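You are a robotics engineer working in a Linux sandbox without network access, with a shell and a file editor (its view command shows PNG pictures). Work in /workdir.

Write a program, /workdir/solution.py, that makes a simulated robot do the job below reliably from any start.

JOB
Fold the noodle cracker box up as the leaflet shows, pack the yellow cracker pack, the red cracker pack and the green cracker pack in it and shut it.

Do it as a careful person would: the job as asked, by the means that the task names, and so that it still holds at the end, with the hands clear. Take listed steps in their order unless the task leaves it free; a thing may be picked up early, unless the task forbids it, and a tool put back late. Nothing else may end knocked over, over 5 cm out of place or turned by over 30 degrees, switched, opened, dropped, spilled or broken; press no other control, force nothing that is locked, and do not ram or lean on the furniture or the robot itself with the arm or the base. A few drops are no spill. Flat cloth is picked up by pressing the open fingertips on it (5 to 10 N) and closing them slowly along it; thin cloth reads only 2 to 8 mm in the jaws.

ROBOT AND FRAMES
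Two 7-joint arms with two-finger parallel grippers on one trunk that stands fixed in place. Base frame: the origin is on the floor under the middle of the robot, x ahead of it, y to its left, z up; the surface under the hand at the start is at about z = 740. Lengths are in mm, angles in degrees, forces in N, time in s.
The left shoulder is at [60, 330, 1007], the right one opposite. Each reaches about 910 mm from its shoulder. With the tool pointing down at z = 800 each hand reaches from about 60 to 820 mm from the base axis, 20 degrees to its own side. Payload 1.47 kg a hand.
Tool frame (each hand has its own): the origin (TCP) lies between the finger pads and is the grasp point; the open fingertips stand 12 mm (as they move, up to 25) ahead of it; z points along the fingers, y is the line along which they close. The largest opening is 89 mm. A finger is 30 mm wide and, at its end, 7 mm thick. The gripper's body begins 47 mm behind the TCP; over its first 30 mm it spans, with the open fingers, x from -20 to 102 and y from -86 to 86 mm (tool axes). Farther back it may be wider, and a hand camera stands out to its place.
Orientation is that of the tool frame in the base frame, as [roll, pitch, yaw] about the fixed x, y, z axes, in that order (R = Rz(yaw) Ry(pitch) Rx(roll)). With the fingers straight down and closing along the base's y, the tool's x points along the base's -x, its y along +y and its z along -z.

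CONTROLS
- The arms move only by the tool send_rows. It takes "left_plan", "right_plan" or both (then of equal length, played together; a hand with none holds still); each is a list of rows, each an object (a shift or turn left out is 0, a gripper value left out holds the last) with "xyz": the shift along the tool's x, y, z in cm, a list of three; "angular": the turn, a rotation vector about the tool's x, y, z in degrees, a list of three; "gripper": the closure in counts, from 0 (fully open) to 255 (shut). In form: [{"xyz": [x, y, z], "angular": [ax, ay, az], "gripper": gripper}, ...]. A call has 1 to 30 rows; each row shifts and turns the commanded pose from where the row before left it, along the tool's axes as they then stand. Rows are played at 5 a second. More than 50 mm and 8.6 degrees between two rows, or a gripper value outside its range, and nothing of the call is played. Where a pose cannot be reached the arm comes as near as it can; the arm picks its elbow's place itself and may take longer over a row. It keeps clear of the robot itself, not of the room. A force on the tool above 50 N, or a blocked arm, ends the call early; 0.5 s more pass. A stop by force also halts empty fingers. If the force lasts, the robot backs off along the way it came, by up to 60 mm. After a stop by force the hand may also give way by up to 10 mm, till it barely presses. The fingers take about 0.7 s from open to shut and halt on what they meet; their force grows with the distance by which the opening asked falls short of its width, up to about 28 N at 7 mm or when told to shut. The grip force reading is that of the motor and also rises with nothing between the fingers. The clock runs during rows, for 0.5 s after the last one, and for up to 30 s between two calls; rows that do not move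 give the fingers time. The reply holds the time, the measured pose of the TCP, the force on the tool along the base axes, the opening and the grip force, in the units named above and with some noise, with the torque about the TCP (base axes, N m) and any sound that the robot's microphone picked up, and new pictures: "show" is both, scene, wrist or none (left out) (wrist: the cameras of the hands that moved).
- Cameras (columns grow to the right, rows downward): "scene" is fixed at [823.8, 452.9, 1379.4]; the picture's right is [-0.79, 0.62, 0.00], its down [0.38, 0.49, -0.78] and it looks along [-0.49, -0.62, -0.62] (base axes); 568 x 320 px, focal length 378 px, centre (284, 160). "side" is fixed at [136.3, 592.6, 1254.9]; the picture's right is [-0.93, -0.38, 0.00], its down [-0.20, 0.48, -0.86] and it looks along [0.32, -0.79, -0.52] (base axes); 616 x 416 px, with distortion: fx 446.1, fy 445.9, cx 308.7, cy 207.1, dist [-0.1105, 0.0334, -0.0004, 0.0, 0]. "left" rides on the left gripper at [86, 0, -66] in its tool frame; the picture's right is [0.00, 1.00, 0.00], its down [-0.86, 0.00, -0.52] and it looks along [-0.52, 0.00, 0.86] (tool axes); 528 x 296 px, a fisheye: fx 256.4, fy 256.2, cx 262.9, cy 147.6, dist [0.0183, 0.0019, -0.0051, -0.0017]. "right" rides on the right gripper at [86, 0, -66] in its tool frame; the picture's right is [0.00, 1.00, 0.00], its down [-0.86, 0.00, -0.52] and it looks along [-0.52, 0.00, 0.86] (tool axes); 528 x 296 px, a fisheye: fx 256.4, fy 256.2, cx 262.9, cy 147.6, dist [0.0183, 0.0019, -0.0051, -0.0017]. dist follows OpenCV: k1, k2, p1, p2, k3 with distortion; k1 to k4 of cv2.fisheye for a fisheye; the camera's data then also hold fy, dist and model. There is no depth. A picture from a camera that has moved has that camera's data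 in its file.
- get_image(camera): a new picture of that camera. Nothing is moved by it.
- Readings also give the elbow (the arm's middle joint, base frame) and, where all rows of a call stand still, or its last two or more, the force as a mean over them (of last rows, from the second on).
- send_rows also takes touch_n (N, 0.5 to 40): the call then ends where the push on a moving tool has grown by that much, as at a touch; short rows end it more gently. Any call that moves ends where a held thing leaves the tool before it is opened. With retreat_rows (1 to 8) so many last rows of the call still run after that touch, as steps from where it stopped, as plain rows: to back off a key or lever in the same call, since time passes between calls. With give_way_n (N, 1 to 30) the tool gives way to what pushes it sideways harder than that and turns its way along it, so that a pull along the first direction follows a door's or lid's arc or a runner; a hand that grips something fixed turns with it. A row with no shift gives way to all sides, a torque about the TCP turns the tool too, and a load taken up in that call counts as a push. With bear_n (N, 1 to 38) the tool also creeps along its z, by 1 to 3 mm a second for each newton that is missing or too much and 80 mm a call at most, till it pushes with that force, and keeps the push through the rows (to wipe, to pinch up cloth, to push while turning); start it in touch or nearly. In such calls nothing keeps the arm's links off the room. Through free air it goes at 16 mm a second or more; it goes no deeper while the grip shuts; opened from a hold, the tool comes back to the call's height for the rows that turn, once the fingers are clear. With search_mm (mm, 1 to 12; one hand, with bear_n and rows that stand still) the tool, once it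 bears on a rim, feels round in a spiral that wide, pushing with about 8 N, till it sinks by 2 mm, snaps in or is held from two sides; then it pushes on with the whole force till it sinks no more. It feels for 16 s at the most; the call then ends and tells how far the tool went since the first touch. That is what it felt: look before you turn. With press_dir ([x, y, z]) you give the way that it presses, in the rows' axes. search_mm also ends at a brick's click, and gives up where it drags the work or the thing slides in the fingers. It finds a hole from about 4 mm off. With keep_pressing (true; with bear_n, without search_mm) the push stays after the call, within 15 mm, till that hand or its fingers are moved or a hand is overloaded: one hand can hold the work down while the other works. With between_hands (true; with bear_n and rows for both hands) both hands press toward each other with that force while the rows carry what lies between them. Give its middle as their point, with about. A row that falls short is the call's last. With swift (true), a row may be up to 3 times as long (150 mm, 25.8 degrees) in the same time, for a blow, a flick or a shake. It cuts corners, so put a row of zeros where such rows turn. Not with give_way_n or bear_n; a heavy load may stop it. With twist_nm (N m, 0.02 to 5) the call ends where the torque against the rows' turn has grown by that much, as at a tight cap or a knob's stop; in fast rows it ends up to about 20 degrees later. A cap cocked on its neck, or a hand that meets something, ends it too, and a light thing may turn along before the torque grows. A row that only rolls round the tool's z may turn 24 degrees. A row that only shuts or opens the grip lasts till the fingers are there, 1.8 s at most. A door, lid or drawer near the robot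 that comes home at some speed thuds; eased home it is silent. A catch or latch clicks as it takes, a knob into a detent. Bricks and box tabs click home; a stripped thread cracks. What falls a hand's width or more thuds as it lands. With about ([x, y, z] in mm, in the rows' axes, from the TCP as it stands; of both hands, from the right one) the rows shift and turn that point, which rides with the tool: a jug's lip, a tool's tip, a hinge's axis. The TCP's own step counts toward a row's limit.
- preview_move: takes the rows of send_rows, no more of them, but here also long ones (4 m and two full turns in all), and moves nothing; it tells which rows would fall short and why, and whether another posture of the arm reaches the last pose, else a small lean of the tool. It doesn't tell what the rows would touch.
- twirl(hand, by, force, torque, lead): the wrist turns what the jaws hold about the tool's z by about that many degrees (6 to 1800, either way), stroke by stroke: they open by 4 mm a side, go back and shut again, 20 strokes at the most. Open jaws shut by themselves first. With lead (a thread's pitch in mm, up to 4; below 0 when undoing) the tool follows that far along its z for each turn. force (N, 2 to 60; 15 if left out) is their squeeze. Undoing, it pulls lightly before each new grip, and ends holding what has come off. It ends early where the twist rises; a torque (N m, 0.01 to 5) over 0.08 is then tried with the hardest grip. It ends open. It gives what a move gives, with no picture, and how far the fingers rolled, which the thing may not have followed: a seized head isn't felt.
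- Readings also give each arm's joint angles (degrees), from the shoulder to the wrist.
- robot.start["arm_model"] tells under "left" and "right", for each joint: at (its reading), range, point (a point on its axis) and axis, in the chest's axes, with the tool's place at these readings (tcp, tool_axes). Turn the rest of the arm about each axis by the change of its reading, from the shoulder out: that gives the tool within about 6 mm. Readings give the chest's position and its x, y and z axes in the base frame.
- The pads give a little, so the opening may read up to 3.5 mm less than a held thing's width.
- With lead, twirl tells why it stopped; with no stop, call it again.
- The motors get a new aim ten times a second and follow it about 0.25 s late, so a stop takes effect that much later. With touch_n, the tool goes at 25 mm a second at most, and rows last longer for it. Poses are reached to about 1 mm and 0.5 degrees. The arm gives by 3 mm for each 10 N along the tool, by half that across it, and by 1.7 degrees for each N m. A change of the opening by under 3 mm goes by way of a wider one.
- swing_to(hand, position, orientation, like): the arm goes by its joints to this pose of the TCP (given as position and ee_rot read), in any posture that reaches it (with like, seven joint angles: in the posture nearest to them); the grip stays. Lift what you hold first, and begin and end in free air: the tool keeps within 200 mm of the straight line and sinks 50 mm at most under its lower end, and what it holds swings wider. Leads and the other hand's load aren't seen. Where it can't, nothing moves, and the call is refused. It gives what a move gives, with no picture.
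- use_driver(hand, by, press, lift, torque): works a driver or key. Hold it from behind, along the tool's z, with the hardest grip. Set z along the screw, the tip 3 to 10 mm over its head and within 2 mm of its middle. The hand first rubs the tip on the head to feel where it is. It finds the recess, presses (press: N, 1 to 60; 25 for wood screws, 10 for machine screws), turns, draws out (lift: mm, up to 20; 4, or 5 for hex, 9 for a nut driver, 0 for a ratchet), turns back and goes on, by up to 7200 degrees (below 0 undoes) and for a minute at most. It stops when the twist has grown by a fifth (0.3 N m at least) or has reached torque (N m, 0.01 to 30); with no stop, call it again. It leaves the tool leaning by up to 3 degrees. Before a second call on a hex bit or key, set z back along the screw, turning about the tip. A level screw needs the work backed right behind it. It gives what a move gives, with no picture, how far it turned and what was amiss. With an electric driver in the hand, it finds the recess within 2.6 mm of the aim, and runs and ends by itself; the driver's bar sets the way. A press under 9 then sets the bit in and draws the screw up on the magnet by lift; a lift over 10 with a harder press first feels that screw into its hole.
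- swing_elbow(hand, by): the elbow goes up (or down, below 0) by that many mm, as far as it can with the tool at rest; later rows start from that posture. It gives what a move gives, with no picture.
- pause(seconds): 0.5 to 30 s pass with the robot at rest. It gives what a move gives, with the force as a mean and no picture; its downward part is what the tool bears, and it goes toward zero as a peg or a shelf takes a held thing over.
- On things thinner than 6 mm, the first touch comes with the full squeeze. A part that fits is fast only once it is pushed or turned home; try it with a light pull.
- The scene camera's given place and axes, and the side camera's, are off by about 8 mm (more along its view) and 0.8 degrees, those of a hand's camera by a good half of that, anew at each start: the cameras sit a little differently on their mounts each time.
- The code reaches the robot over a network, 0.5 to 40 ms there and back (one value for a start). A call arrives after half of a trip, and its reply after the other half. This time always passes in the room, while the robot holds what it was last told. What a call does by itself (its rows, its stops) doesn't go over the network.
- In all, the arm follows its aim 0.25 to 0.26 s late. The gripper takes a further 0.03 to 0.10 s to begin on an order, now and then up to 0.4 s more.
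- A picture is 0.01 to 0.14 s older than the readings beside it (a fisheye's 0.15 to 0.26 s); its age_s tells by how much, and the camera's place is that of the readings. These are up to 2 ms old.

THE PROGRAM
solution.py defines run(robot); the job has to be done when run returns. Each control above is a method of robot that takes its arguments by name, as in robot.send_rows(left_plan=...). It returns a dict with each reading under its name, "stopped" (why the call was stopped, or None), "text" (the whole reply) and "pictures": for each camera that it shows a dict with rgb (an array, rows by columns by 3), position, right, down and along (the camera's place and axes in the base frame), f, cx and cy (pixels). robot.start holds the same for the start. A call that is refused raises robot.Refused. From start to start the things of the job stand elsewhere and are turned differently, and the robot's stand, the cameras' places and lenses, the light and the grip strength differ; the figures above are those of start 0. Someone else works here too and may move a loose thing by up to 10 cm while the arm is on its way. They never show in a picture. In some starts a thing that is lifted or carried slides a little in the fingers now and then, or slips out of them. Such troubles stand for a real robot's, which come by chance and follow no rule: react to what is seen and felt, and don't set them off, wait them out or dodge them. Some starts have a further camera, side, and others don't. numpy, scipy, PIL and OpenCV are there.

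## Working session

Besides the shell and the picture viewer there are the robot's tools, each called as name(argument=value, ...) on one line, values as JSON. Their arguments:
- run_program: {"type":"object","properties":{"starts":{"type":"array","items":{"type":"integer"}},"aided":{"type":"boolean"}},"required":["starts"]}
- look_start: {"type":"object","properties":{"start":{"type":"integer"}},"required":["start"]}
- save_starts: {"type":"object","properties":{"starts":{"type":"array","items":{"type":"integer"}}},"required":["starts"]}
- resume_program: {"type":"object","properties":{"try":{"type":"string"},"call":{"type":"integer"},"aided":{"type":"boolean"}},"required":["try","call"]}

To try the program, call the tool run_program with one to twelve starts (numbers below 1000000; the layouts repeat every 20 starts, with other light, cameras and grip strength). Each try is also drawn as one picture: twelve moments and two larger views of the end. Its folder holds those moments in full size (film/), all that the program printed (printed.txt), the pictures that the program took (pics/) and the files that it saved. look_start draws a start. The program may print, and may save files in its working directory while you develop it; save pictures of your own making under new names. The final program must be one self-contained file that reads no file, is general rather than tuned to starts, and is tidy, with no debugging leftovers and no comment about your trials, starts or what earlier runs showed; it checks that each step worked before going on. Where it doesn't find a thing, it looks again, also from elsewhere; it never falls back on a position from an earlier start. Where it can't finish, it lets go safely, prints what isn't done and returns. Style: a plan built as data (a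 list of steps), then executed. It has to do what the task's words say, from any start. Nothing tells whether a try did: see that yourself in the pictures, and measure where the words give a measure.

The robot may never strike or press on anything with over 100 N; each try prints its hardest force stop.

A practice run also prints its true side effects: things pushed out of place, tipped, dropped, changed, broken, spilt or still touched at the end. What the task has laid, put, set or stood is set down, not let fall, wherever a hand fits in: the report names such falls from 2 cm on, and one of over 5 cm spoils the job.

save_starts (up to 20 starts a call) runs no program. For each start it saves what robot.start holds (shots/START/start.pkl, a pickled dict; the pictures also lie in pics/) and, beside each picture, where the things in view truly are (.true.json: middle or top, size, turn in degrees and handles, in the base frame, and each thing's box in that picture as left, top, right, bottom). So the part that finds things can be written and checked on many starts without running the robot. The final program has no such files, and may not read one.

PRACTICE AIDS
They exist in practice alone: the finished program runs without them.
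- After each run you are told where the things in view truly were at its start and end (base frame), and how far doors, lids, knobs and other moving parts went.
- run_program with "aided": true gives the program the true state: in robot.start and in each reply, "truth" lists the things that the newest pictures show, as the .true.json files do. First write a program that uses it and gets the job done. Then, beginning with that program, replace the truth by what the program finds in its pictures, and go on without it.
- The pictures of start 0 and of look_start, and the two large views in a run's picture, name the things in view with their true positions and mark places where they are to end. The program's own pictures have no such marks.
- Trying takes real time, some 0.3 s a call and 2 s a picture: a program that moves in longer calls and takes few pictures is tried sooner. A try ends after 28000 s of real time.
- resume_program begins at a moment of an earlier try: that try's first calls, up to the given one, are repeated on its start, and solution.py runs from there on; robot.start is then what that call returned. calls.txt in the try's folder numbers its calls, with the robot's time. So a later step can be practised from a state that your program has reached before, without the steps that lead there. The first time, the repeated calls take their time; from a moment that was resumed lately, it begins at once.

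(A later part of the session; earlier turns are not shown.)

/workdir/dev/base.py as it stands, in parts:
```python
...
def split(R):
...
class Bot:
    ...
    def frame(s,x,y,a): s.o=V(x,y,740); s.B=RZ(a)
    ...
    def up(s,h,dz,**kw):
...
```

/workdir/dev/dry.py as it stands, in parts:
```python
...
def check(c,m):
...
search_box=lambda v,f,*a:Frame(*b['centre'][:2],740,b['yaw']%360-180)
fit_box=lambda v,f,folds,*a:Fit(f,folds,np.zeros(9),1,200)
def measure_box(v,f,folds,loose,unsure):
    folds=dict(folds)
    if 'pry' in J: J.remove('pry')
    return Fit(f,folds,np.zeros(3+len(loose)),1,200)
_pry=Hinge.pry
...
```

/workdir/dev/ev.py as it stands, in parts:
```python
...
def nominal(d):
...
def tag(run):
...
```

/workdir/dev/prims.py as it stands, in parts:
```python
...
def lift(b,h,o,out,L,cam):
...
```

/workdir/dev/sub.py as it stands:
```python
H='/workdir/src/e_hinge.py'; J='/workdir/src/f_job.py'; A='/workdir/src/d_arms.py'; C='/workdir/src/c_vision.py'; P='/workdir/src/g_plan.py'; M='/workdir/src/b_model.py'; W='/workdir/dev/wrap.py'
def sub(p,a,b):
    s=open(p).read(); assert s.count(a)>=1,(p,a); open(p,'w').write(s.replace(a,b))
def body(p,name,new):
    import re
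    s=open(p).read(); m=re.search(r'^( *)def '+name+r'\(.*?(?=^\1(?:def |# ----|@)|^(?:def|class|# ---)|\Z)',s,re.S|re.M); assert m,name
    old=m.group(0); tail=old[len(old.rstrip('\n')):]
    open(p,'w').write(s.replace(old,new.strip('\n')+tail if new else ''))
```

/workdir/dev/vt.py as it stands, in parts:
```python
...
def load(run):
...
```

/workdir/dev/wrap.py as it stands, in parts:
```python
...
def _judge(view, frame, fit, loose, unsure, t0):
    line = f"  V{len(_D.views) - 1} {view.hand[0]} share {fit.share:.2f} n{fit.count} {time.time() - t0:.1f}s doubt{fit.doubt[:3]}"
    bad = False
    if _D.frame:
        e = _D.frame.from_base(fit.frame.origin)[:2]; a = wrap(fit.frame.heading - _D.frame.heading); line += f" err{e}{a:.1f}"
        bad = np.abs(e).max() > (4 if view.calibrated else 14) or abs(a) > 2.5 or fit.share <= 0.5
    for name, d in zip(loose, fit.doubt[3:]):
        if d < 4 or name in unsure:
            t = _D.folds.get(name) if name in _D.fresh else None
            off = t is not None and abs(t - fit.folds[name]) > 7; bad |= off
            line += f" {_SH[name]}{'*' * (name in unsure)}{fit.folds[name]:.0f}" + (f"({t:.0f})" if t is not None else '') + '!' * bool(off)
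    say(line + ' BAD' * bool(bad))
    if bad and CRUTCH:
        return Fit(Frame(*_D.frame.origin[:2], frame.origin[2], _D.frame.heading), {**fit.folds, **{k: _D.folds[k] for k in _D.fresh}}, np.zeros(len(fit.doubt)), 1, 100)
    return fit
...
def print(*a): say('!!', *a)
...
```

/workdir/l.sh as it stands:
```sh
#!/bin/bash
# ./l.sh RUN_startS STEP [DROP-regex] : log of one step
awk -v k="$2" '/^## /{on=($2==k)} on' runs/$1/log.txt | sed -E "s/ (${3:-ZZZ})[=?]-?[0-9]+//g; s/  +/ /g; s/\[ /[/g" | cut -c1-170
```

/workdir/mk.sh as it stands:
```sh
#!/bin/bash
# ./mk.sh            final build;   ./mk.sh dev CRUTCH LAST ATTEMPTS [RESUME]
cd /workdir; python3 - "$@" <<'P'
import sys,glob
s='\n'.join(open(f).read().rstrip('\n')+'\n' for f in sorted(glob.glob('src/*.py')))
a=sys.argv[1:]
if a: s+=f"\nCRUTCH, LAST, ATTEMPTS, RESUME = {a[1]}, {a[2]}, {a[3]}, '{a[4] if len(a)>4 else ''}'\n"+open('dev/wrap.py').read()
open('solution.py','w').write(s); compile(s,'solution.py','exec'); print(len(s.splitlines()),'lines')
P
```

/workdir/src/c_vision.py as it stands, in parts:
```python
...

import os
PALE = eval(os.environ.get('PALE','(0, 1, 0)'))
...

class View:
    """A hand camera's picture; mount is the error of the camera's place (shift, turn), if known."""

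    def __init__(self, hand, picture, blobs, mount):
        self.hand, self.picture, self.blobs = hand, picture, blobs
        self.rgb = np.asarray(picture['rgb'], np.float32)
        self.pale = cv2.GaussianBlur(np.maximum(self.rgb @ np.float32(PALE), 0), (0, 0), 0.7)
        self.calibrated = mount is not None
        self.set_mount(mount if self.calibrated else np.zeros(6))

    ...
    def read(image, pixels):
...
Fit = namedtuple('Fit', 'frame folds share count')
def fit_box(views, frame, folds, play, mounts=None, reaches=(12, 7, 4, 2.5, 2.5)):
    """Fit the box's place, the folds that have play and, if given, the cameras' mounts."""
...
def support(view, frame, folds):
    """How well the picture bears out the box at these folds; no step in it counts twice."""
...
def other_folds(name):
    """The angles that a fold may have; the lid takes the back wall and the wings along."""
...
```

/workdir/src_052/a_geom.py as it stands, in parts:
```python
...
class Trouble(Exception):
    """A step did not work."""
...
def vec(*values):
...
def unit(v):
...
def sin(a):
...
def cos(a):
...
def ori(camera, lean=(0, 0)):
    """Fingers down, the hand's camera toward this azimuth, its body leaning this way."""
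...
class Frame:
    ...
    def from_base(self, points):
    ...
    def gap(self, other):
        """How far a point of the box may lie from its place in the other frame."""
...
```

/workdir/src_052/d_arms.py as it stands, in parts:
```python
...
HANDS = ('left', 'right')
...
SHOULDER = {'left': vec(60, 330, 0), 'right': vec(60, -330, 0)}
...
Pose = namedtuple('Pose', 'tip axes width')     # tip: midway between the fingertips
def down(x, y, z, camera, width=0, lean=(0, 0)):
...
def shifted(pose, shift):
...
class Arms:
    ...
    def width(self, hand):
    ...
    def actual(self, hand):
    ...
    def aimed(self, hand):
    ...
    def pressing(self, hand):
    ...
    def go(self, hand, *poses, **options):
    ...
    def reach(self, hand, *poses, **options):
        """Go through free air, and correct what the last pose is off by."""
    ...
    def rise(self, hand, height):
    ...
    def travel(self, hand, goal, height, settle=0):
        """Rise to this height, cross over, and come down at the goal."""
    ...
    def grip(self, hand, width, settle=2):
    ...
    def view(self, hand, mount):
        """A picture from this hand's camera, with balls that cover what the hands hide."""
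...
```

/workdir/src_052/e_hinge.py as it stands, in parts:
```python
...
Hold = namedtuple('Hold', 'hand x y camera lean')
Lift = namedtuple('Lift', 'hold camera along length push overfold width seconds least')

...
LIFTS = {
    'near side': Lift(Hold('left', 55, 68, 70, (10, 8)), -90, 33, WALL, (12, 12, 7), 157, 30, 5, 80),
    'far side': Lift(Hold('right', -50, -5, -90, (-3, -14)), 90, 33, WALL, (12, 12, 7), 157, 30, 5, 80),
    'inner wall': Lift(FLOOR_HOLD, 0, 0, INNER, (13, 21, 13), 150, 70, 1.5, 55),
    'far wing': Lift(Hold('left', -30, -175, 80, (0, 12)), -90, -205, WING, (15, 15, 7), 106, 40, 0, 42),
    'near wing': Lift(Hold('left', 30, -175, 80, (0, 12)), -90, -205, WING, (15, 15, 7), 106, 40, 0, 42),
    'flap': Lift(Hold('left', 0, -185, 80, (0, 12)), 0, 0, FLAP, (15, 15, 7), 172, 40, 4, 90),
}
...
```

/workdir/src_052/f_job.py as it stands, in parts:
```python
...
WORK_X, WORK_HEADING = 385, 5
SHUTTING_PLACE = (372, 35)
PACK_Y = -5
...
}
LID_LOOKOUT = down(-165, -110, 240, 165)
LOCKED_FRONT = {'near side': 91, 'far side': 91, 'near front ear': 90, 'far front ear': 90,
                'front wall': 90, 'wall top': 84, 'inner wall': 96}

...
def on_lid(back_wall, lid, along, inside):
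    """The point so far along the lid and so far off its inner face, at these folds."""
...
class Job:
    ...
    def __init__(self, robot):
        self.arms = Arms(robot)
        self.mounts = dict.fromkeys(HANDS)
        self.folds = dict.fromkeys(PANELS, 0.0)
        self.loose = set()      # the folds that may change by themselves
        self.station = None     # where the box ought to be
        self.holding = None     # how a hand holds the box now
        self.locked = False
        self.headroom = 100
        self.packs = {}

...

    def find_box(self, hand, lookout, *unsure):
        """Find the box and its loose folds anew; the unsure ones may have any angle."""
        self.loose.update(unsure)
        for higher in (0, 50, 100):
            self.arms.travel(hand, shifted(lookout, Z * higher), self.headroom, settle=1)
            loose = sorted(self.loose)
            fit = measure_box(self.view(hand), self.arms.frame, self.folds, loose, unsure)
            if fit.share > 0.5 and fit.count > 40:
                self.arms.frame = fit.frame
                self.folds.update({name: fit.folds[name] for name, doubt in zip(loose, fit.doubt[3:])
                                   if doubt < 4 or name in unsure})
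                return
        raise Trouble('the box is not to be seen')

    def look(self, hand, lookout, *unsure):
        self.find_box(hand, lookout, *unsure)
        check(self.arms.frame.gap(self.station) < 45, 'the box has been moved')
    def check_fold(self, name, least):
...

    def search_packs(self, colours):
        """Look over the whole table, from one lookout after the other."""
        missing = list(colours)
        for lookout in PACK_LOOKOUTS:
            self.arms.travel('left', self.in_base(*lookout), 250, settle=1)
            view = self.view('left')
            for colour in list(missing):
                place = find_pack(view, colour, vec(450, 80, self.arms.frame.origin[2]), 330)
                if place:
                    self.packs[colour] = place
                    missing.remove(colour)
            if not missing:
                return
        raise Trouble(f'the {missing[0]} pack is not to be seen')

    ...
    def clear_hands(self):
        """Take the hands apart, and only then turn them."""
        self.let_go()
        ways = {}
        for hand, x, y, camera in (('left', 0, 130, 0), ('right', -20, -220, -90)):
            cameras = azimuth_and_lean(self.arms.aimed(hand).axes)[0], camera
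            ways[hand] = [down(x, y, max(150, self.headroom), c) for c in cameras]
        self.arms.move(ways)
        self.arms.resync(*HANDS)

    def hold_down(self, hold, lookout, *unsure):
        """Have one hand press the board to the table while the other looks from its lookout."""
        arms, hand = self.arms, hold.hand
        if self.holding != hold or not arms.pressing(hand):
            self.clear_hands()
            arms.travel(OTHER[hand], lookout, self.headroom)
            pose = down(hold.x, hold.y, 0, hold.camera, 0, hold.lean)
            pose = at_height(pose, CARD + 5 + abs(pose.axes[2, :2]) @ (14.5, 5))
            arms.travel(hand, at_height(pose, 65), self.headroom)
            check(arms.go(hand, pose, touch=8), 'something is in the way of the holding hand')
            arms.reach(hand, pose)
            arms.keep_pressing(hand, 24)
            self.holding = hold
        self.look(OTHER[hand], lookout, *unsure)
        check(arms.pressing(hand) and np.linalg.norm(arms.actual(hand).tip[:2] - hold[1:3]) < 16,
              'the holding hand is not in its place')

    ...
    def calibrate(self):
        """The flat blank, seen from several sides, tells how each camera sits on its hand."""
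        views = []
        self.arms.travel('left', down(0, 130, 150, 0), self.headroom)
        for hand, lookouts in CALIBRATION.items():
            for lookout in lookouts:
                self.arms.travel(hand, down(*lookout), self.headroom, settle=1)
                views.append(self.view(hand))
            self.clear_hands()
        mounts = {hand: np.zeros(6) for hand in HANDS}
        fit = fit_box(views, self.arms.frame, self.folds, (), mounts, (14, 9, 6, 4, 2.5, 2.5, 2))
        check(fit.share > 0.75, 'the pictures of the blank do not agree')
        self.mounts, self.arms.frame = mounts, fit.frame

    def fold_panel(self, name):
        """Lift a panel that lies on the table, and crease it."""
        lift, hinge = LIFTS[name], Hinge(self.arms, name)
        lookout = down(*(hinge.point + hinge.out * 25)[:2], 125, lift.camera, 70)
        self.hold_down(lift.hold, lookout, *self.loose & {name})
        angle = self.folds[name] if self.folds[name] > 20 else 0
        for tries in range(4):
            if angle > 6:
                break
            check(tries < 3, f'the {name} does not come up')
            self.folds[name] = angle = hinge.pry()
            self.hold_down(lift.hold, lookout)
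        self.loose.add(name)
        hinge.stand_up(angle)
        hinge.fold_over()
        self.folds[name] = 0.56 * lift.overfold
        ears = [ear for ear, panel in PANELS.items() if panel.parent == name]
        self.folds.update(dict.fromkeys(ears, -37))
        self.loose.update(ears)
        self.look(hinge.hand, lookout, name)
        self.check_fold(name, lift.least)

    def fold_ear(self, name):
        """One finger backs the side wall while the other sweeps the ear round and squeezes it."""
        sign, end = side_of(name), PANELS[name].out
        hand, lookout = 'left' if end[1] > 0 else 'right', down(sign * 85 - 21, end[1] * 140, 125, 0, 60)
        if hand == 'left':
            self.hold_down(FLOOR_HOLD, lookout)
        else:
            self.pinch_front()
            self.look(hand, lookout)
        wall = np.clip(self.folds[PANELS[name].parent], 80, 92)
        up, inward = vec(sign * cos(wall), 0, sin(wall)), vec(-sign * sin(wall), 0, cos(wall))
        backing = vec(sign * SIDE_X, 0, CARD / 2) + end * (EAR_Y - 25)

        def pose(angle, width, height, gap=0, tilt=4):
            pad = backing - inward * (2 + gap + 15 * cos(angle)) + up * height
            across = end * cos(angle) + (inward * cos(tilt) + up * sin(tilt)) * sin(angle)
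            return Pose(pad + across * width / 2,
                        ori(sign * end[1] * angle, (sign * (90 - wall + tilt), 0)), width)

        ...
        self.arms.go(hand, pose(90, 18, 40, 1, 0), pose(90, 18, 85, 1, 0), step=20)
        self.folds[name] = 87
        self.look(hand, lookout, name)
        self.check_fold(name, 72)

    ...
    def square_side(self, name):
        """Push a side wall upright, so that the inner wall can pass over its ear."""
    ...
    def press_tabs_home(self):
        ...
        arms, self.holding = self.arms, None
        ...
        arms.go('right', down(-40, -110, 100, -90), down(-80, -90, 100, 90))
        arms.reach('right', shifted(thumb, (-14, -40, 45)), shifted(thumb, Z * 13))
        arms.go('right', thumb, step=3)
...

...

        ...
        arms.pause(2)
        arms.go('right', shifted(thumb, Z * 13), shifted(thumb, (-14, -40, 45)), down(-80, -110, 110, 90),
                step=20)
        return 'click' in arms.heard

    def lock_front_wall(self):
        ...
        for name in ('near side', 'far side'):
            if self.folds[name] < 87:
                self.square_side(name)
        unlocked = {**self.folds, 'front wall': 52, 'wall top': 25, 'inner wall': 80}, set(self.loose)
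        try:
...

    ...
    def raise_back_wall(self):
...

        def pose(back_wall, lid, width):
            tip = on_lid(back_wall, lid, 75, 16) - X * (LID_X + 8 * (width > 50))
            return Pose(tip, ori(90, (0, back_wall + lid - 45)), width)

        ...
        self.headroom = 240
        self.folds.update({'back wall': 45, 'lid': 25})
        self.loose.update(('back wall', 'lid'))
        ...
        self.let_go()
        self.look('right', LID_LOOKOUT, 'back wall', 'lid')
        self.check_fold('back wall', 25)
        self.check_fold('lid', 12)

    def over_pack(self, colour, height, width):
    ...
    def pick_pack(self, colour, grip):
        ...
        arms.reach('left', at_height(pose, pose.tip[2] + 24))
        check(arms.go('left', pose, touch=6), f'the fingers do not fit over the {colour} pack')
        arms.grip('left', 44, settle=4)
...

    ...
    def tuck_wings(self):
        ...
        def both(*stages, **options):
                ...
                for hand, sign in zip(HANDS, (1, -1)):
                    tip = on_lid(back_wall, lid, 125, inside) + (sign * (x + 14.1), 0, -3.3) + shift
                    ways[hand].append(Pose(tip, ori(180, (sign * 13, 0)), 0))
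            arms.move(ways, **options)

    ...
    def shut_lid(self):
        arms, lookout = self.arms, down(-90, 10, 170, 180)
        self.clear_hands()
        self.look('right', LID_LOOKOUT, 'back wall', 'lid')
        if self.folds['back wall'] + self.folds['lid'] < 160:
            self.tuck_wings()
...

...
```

```bash
cd /workdir && export OMP_NUM_THREADS=1 OPENBLAS_NUM_THREADS=1; cat > dev/ev3.py <<'E'
exec(open('/workdir/dev/ev.py').read().split("if __name__")[0])
def two(run):
    D=load(run); tg=tag(run); out=[]
    for a,d in zip(D,D[1:]):
        if not d.get('unsure') or tg.get(d['i']) not in (5,6,11,12): continue
        n=d['unsure'][0]; f,loose=nominal(d); r=[]
        for x in (a,d):
            fit=fit_box([x['view']],x['T'],f,dict.fromkeys(loose,2.5),reaches=(4,2.5,2.5))
            r.append(max(support(x['view'],fit.frame,{**fit.folds,n:t}) for t in range(-40,70,4))-support(x['view'],*fit[:2]))
        out.append((tg[d['i']],f"{r[0]:.0f}/{r[1]:.0f}"))
    return out
R=sum(Pool(2).map(two,[os.path.basename(r) for r in sorted(glob.glob('/workdir/runs/05[12]_start*'))]),[])
for k in sorted({r[0] for r in R}): print(k,*[r[1] for r in R if r[0]==k])
E
python3 dev/ev3.py; ./l.sh 051_start13 9 'NBE|FBE' | sed -E 's/box\[[^]]*\][^ ]*//' | head -36;  ./l.sh 051_start8 9 'NBE|FBE' | sed -E 's/box\[[^]]*\][^ ]*//' | head -24
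```

```text
5 7/-11 3/-8 5/-9 4/-5 4/-10 5/-3 4/-7 11/-11 5/-4 5/-7
6 27/-11 18/-11 28/-8 23/-11 24/-9 20/-8 25/-10 25/-10 26/-11 17/-10
11 20/-0 18/2 21/-1 19/0 16/3 21/0 22/-3 18/2 17/-2
12 4/-11 6/-13 6/-10 5/-9 6/-8 4/-10 5/-10 5/-10 3/-9
## 9 fold the inner wall over the ears and lock its tabs call 216 t 299 frame [392.6 -212.7 740. ] 8.2  NS=87 FS=90 NFE=87 FFE=87 FW=23 WT=1 IW=69
217 300 find_box:919 L[19.4 150.1 125.2] F[-0.6 -0.3 0.1] w61  NS=87 FS=90 NFE=87 FFE=87 FW=23 WT=1 IW=69
 V27 l share 0.92 n133 0.3s doubt[0.5 0.7 0.2] err[0.9 0.3]-0.1 FBE-30(-32) FFE88(87) FS91(90) FW*25(23) IW66(69) NFE87(87) NS83(87)
219 304 square_side:1209 L[-92.9 40.2 90.5] F[0.3 0.9 -0.4] w61  NS=87 FS=90 NFE=87 FFE=87 FW=23 WT=1 IW=69
220 306 square_side:1210 L[-72.4 39.4 35.6] F[-3.6 1.4 1.2] w62  NS=91 FS=90 NFE=87 FFE=87 FW=23 WT=1 IW=69
221 308 square_side:1211 L[-85.8 40.9 90.5] F[0. 0.1 -0.8] w61  NS=91 FS=90 NFE=87 FFE=87 FW=23 WT=1 IW=69
222 308 roll_inner_:1218 L[-86. 39.9 99.4] F[-0.2 0.1 -0.6] w61  NS=91 FS=90 NFE=87 FFE=87 FW=23 WT=1 IW=69
223 312 roll_inner_:1218 L[39.7 113.4 79.1] F[0.6 0.1 0.3] w70  NS=91 FS=90 NFE=87 FFE=87 FW=23 WT=1 IW=69
224 313 roll_inner_:1219 L[40.1 112.1 17.7] F[0.6 0.5 0.1] w70  NS=91 FS=90 NFE=87 FFE=87 FW=23 WT=1 IW=69
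225 314 roll_inner_:1219 L[39.7 112.2 19.2] F[0.8 -0.2 0. ] w70  NS=91 FS=90 NFE=87 FFE=87 FW=23 WT=1 IW=69
226 318 roll_inner_:1222 L[40.3 71.5 63. ] F[1.2 3.5 -1.3] w70  NS=90 FS=90 NFE=89 FFE=89 FW=80 WT=1 IW=69
227 319 roll_inner_:1226 L[39.9 74.8 53.9] F[0.8 2.9 -1.2] w45  NS=90 FS=90 NFE=89 FFE=89 FW=86 WT=1 IW=70
228 320 roll_inner_:1226 L[39.3 73.7 52.8] F[0.2 2.9 -0.9] w42  NS=90 FS=90 NFE=89 FFE=89 FW=87 WT=1 IW=76
229 322 roll_inner_:1226 L[39.3 72.2 48.9] F[0. 1.8 1.5] w38  NS=90 FS=90 NFE=90 FFE=90 FW=88 WT=2 IW=89
230 323 roll_inner_:1226 L[39.5 72.8 42.6] F[-1.8 3.6 4.1] w33  NS=90 FS=90 NFE=90 FFE=90 FW=89 WT=3 IW=105
231 324 roll_inner_:1226 L[39.5 73.9 33.9] F[0.1 0.7 2.3] w31  NS=90 FS=90 NFE=90 FFE=90 FW=88 WT=6 IW=122
232 326 roll_inner_:1226 L[39.5 75.8 28. ] F[-0.5 0.8 4. ] w28  NS=90 FS=90 NFE=90 FFE=90 FW=88 WT=7 IW=133
233 327 roll_inner_:1226 L[39.6 76.9 24. ] F[-0.6 -1. 5. ] w23  NS=90 FS=90 NFE=90 FFE=90 FW=90 WT=8 IW=140
234 328 roll_inner_:1226 L[39.7 77.4 23. ] F[-1.5 -2.6 6.7] w22  NS=90 FS=90 NFE=90 FFE=90 FW=90 WT=11 IW=140
235 329 roll_inner_:1226 L[40. 77.7 22.1] F[0.1 -6.1 5.9] w21  NS=90 FS=90 NFE=90 FFE=90 FW=90 WT=14 IW=139
236 331 roll_inner_:1228 L[39.7 78.7 21.7] F[-0.1 -5.3 7.8] w20  NS=90 FS=90 NFE=90 FFE=90 FW=91 WT=20 IW=137
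237 333 roll_inner_:1229 L[39.9 80.1 19.2] F[-3.8 1.7 15.2] w16  NS=90 FS=90 NFE=90 FFE=90 FW=91 WT=33 IW=132
!! Could not fold the inner wall over the ears and lock its tabs: the inner wall does not close on the ears.
238 335 let_go:968 L[40.1 81.5 13.5] F[0.2 -1.9 2.4] w28  NS=90 FS=90 NFE=90 FFE=90 FW=90 WT=25 IW=134
239 336 let_go:970 L[40.7 84. 101.5] F[-0.7 -0.3 -0.4] w28  NS=90 FS=90 NFE=88 FFE=88 FW=52 WT=15 IW=82
240 337 let_go:969 R[9.9 -55.9 23.2] F[0.4 0. 0.1] w0  NS=90 FS=90 NFE=88 FFE=88 FW=52 WT=15 IW=82
241 338 let_go:970 R[7.3 -55.2 99.9] F[-0.2 0. -0.5] w0  NS=90 FS=90 NFE=88 FFE=88 FW=52 WT=15 IW=82
242 340 clear_hands:979 L[1.1 129.5 150.7] F[0.4 -0.9 1. ] w0 R[-17.4 -220.9 150.6] F[-1.2 -0.7 -0.5] w0  NS?90 FS?90 NFE=88 FFE=88 FW=52 WT=15 IW=82
243 341 raise_elbow:700 L[1.2 129.7 150.4] F[0.6 -0.7 0.1] w0  NS?90 FS?90 NFE=88 FFE=88 FW=52 WT=15 IW=82 lq[-113 -13 165 110 4 58]
244 342 find_box:919 L[28.3 78.4 191.2] F[0.7 0. 0.2] w60  NS?90 FS=90 NFE=88 FFE=88 FW=52 WT=15 IW=82
 V28 l share 0.83 n314 0.1s doubt[0.4 0.6 0.1] err[0.7 0.6]-0.0 FBE-31 FS90(90) FW52(52) IW71(82)! NBE-36(-34) NS74 BAD
246 344 clear_hands:979 L[0.4 131.4 148.8] F[-0.8 1.2 -0.1] w0 R[-20.4 -218.9 149.7] F[-0.6 -0. 0.4] w0  NS?90 FS?90 NFE=88 FFE=88 FW=52 WT=15 IW=82
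247 345 hold_down:989 L[20.7 149.9 124.2] F[-0.5 -0.1 -0.6] w60  NS?90 FS=90 NFE=88 FFE=88 FW=52 WT=15 IW=82
248 347 hold_down:992 R[16.1 -58.2 65.2] F[-0.5 0.4 0.7] w0  NS=90 FS=90 NFE=88 FFE=88 FW=52 WT=15 IW=82
249 350 hold_down:993 R[13.2 -59.4 10. ] F[-0.3 -0.3 0.1] w0  NS=90 FS=90 NFE=88 FFE=88 FW=52 WT=15 IW=82
250 350 hold_down:994 R[13.4 -59.5 10.4] F[-0.1 -0. -0.1] w0  NS=90 FS=90 NFE=88 FFE=88 FW=52 WT=15 IW=82
## 9 fold the inner wall over the ears and lock its tabs call 212 t 301 frame [399.8 -163.3 740. ] 5.9  NS=88 FS=89 NFE=89 FFE=87 FW=24 IW=67
213 302 find_box:919 L[20.6 150. 125.4] F[0.2 1.2 0.2] w60  NS=88 FS=89 NFE=89 FFE=87 FW=24 IW=67
 V27 l share 0.79 n168 0.3s doubt[0.4 0.7 0.2] err[1.2 -0. ]-0.3 FBE-34(-35) FFE87(87) FS89(89) FW*25(24) IW66(67) NFE89(89) NS86(88)
215 306 square_side:1209 L[-94.5 39.9 91.2] F[-0.4 0. -0.1] w60  NS=88 FS=89 NFE=89 FFE=87 FW=24 IW=67
216 308 square_side:1210 L[-71.7 39.1 35.2] F[-2.6 -0.6 -0.9] w61  NS=92 FS=89 NFE=89 FFE=87 FW=24 IW=67
217 309 square_side:1211 L[-86.7 40.4 91.6] F[0.2 -0.3 -1.2] w60  NS=92 FS=89 NFE=89 FFE=87 FW=24 IW=67
218 310 roll_inner_:1218 L[-86.8 39.9 101.5] F[0.1 0.4 0.4] w60  NS=92 FS=89 NFE=89 FFE=87 FW=24 IW=67
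219 313 roll_inner_:1218 L[40.3 112.5 77. ] F[0.1 -0.3 0.2] w70  NS=92 FS=89 NFE=89 FFE=87 FW=24 IW=67
220 315 roll_inner_:1219 L[39.7 113.2 18.3] F[0. 0.3 -1. ] w70  NS=92 FS=89 NFE=89 FFE=87 FW=24 IW=67
221 316 roll_inner_:1219 L[40.1 111.8 18.7] F[-0.3 -0.2 -0.3] w70  NS=92 FS=89 NFE=89 FFE=87 FW=24 IW=67
222 319 roll_inner_:1222 L[40.1 71.1 64.1] F[-1.2 2.4 -1.1] w71  NS=92 FS=89 NFE=89 FFE=89 FW=80 IW=67
223 321 roll_inner_:1226 L[40.7 74.5 54.7] F[0. 2.5 -0.6] w50  NS=92 FS=89 NFE=90 FFE=89 FW=84 WT=1 IW=69
224 322 roll_inner_:1226 L[40.3 74. 52. ] F[2.1 2.1 -1.6] w39  NS=92 FS=89 NFE=90 FFE=89 FW=88 WT=1 IW=77 lq[-18 39 60 135 4 -2]
225 323 roll_inner_:1226 L[40.2 72.8 48.9] F[-0.2 3.1 0.1] w39  NS=92 FS=89 NFE=90 FFE=89 FW=87 WT=2 IW=89
226 325 roll_inner_:1226 L[40.8 72.7 42.6] F[1.2 1.2 1.9] w38  NS=92 FS=89 NFE=90 FFE=89 FW=86 WT=4 IW=104
227 326 roll_inner_:1226 L[41. 73.2 34.5] F[0.5 1.2 3.6] w30  NS=92 FS=89 NFE=90 FFE=90 FW=90 WT=6 IW=120
228 327 roll_inner_:1226 L[41. 74.7 27.5] F[0.1 1. 3.8] w27  NS=92 FS=89 NFE=90 FFE=90 FW=90 WT=7 IW=133
229 328 roll_inner_:1226 L[40.6 76.8 23.4] F[0.1 0.9 5.9] w23  NS=92 FS=89 NFE=90 FFE=90 FW=90 WT=9 IW=139
230 329 roll_inner_:1226 L[40.7 78. 22.6] F[-1.1 -0.9 8.2] w21  NS=92 FS=90 NFE=90 FFE=90 FW=90 WT=14 IW=138
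231 331 roll_inner_:1226 L[40.8 79. 22.4] F[-0.3 -0.7 8.6] w19  NS=92 FS=90 NFE=90 FFE=90 FW=91 WT=20 IW=136
232 332 roll_inner_:1228 L[40.8 80.2 21.7] F[-1. -0.1 10.4] w16  NS=92 FS=90 NFE=90 FFE=90 FW=91 WT=28 IW=134
233 334 roll_inner_:1229 L[40.9 81.1 20.2] F[-3. 5.9 18.5] w14  NS=92 FS=90 NFE=90 FFE=90 FW=91 WT=38 IW=130
234 335 press_tabs_:1235 R[8.2 -54.6 23. ] F[-0.9 0.3 0.6] w0  NS=92 FS=90 NFE=90 FFE=90 FW=91 WT=47 IW=127
235 336 press_tabs_:1236 R[7. -55.4 94.8] F[-0.6 0.9 -0.5] w0  NS=92 FS=91 NFE=90 FFE=90 FW=91 WT=54 IW=124
```

```bash
cd /workdir && python3 - <<'E'
import json,glob
T={}
for f in glob.glob(f'shots/2/pics/*.true.json'):
    d=json.load(open(f)); d=d if isinstance(d,list) else d.get('things',d)
    for t in d: T[t['name']]=t
for n in ('noodle cracker box','noodle cracker box wall top','noodle cracker box lid','noodle cracker box right lid wing'): print({k:v for k,v in T[n].items() if k!='box'})
print([n for n in T])
E
python3 - <<'E'
exec(open('/workdir/dev/sub.py').read())
# ---- vision constants
s=open(C).read(); a=s.index('import os'); b=s.index('class View:')
s=s[:a]+'''LEAST_STEP = 0.12   # the contrast of an edge
PLAY = 2.5          # how far a fold may be off its usual angle


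'''+s[b:]
s=s.replace("self.pale = cv2.GaussianBlur(np.maximum(self.rgb @ np.float32(PALE), 0), (0, 0), 0.7)","self.pale = cv2.GaussianBlur(self.rgb[..., 1], (0, 0), 0.7)")
open(C,'w').write(s)
# ---- lifts
sub(H,"'hold camera along length push overfold width seconds least'","'hold camera along length push overfold width seconds rest least'")
sub(H,"157, 30, 5, 80)","157, 30, 5, 91, 80)"); sub(H,"150, 70, 1.5, 55)","150, 70, 1.5, 77, 55)")
sub(H,"106, 40, 0, 42)","106, 40, 0, 52, 42)"); sub(H,"172, 40, 4, 90)","172, 40, 4, 100, 88)")
sub(J,"self.folds[name] = 0.56 * lift.overfold","self.folds[name] = lift.rest")
sub(J,"dict.fromkeys(ears, -37)","dict.fromkeys(ears, -35)")
sub(J,"SHUTTING_PLACE = (372, 35)","SHUTTING_PLACE = (372, 58)")
sub(J,"LID_LOOKOUT = down(-165, -110, 240, 165)","LID_LOOKOUT = down(-70, -110, 240, 160, 88)")
sub(J,"""{'near side': 91, 'far side': 91, 'near front ear': 90, 'far front ear': 90,
                'front wall': 90, 'wall top': 84, 'inner wall': 96}""","""{'near side': 90.5, 'far side': 90, 'near front ear': 90, 'far front ear': 90,
                'front wall': 89.5, 'wall top': 79, 'inner wall': 100}""")
body(J,'find_box','''
    def find_box(self, hand, lookout, *unsure):
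        """Find the box anew, and the folds it is unsure of; a surprise is looked at from higher up."""
        self.loose.update(unsure)
        for higher in (0, 50, 100):
            self.arms.travel(hand, shifted(lookout, Z * higher), self.headroom, settle=1)
            fit = measure_box(self.view(hand), self.arms.frame, self.folds, sorted(self.loose), unsure)
            if fit.share < (0.5 if higher == 100 else 0.6) or fit.count < 40:
                continue
            moved, self.arms.frame = fit.frame.gap(self.arms.frame), fit.frame
            if moved < 16 or higher == 100:
                self.seen = fit.folds
                self.folds.update({fold: fit.folds[fold] for name in unsure for fold in other_folds(name)[0]})
                return
        raise Trouble('the box is not to be seen')
''')
sub(J,"""        self.loose = set()      # the folds that may change by themselves
""","""        self.seen = self.folds  # the folds as the last picture showed them
        self.loose = set()      # the folds that may change by themselves
""")
sub(J,"""            if self.folds[name] < 87:
                self.square_side(name)""","""            if self.seen[name] < 88:
                self.square_side(name)""")
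body(J,'let_go','''
    def withdraw(self, hand):
        """Open a hand that pinches and raise it; False if the arm cannot rise from there."""
        arms = self.arms
        if 1.5 < arms.width(hand) < 26 and arms.aimed(hand).tip[2] < self.headroom:
            arms.grip(hand, 28)
        try:
            arms.rise(hand, arms.aimed(hand).tip[2] + 30 * arms.pressing(hand))
            arms.rise(hand, self.headroom)
        except Trouble:
            return False
        return True

    def let_go(self):
        """Raise both hands clear of the box; one that is hemmed in goes toward its shoulder first."""
        arms, self.holding = self.arms, None
        for hand in [hand for hand in ('right', 'left') if not self.withdraw(hand)]:
            if not self.withdraw(hand):
                pose = arms.aimed(hand)
                home = unit((arms.frame.from_base(SHOULDER[hand]) - pose.tip) * (1, 1, 0))
                arms.go(hand, shifted(pose, 50 * home))
                check(self.withdraw(hand), f'the {hand} hand cannot rise')

    def lower(self, hand, pose, complaint, touch=8):
        """Go down to the pose, unless the fingers meet something on the way."""
        arms = self.arms
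        check(arms.go(hand, pose, touch=touch) or arms.actual(hand).tip[2] < pose.tip[2] + 2.5, complaint)
''')
import re
s=open(J).read()
s,n=re.subn(r"check\((?:self\.)?arms\.go\((hand|'left'), pose, touch=(\d)\), (f?'[^']*')\)",lambda m:f"self.lower({m[1]}, pose, {m[3]}"+(", touch=6)" if m[2]!='8' else ")"),s); print(n)
open(J,'w').write(s)
sub(J,"down(sign * 85 - 21, end[1] * 140, 125, 0, 60)","down(sign * 105, end[1] * 140, 125, 0, 60)")
sub(J,"self.folds[name] = 87\n","self.folds[name] = 88\n")
sub(J,"arms.reach('right', shifted(thumb, (-14, -40, 45)), shifted(thumb, Z * 13))","arms.reach('right', shifted(thumb, (-14, -45, 22)), shifted(thumb, Z * 7))")
sub(J,"""        arms.go('right', shifted(thumb, Z * 13), shifted(thumb, (-14, -40, 45)), down(-80, -110, 110, 90),
                step=20)""","""        arms.go('right', thumb, shifted(thumb, (-10, -45, 6)), down(-80, -110, 100, 90), step=20)""")
sub(J,"ori(90, (0, back_wall + lid - 45))","ori(90, (0, back_wall + lid - 35))")
sub(J,"{'back wall': 45, 'lid': 25}","{'back wall': 34, 'lid': 21}")
sub(J,"LID_LOOKOUT, 'back wall', 'lid')","LID_LOOKOUT, 'lid')")
sub(J,"""        self.check_fold('back wall', 25)
        self.check_fold('lid', 12)
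""","""        check(self.slope() > 42, 'the lid does not stay up')
""")
sub(J,"""    def search_packs(self, colours):""","""    def slope(self):
        return self.folds['back wall'] + self.folds['lid']

    def search_packs(self, colours):""")
sub(J,"if self.folds['back wall'] + self.folds['lid'] < 160:","if self.slope() < 155:")
sub(J,"""                    tip = on_lid(back_wall, lid, 125, inside) + (sign * (x + 14.1), 0, -3.3) + shift
                    ways[hand].append(Pose(tip, ori(180, (sign * 13, 0)), 0))""","""                    lean = np.interp(back_wall + lid, (60, 110), (5, 13))
                    beside = vec(sign * (x + 14.5 * cos(lean)), 0, -14.5 * sin(lean))
                    tip = on_lid(back_wall, lid, 125, inside) + beside + shift
                    ways[hand].append(Pose(tip, ori(180, (sign * lean, 0)), 0))""")
sub(J,"""        self.clear_hands()
        self.look('right', down(-90, 10, 170, 180), 'lid')
        self.check_fold('lid', 86)
""","""        self.let_go()
        self.look('left', down(70, 60, 150, 0, 70), 'far wing')
        self.clear_hands()
        self.look('right', TOP_LOOKOUT, 'near wing')
        for name, least in (('lid', 84), ('near wing', 75), ('far wing', 75)):
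            check(self.seen[name] > least, f'the {name} has sprung out')
""")
sub(J,"LID_LOOKOUT = down(","TOP_LOOKOUT = down(-90, 10, 170, 170, 88)\nLID_LOOKOUT = down(")
sub(J,"arms, lookout = self.arms, down(-90, 10, 170, 180)","arms, lookout = self.arms, TOP_LOOKOUT")
sub(J,"fit_box(views, self.arms.frame, self.folds, (), mounts,","fit_box(views, self.arms.frame, self.folds, {}, mounts,")
sub(J,"mounts = {hand: np.zeros(6) for hand in HANDS}","mounts = dict.fromkeys(HANDS)")
# ---- wrapper
sub(W," doubt{fit.doubt[:3]}","")
sub(W,"""    for name, d in zip(loose, fit.doubt[3:]):
        if d < 4 or name in unsure:""","""    for name in loose:
        if name in unsure or name in ('back wall', 'lid') or (name.endswith(' side') and 'front wall' in unsure):""")
sub(W,"np.zeros(len(fit.doubt)), 1, 100)","1, 100)")
sub(W,"off = t is not None and abs(t - fit.folds[name]) > 7","off = t is not None and abs(t - fit.folds[name]) > (12 if name == 'inner wall' else 7)")
sub(W,"np.abs(e).max() > (4 if view.calibrated else 14)","np.abs(e).max() > (5 if view.calibrated else 14)")
sub('dev/dry.py',"Fit(f,folds,np.zeros(9),1,200)","Fit(f,folds,1,200)"); sub('dev/dry.py',"Fit(f,folds,np.zeros(3+len(loose)),1,200)","Fit(f,folds,1,200)")
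E
for s in 2 18; do python3 dev/dry.py $s | grep -v '(check)'; done; ./mk.sh dev 0 99 3
```

```text
{'name': 'noodle cracker box', 'centre': [431.0, -72.0, 741.0], 'size': [203.0, 173.0, 3.0], 'yaw': -174.0, 'tilt': 0, 'foot_top_z': [740.0, 743.0]}
{'name': 'noodle cracker box wall top', 'centre': [416.0, 66.0, 741.0], 'moves': 'turns', 'axis': [0.99, 0.11, 0.0], 'pivot': [416.0, 62.0, 741.0], 'now': -0.0, 'shut_open': [90.0, 0.0]}
{'name': 'noodle cracker box lid', 'centre': [454.0, -287.0, 741.0], 'moves': 'turns', 'axis': [-0.99, -0.11, 0.0], 'pivot': [445.0, -206.0, 741.0], 'now': 0.0, 'shut_open': [90.0, 0.0]}
5
   IK find the blank and the packs left [ 472.  354. 1048.] err 0.0 [ -3. -13.   0. 117.   0.  76. 177.]
   close crease the near wing 136
   42s crease the near wing {'right': (153, 361)}
   close crease the flap 136
2 time 728 calls 491 pics 72
   close fold up the near side 131
   IK fold up the near side right [ 259. -213.  786.] err 0.0 [ 31. -29.   0. 180.  -5.  25. 120.]
   45s fold up the near side {'right': (138, 312)}
   close fold up the far side 131
   50s fold up the far side {'left': (486, 631)}
   IK turn in the near back ear right [ 258. -222.  773.] err 0.0 [ 29. -25.   0. 181.  -4.  22.  78.]
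   25s turn in the near back ear {'right': (136, 299)}
   close crease the near wing 136
   42s crease the near wing {'right': (144, 355)}
   close crease the flap 136
18 time 727 calls 489 pics 72
1721 linesTraceback (most recent call last):
  File "<stdin>", line 6, in <module>
KeyError: 'noodle cracker box right lid wing'
```

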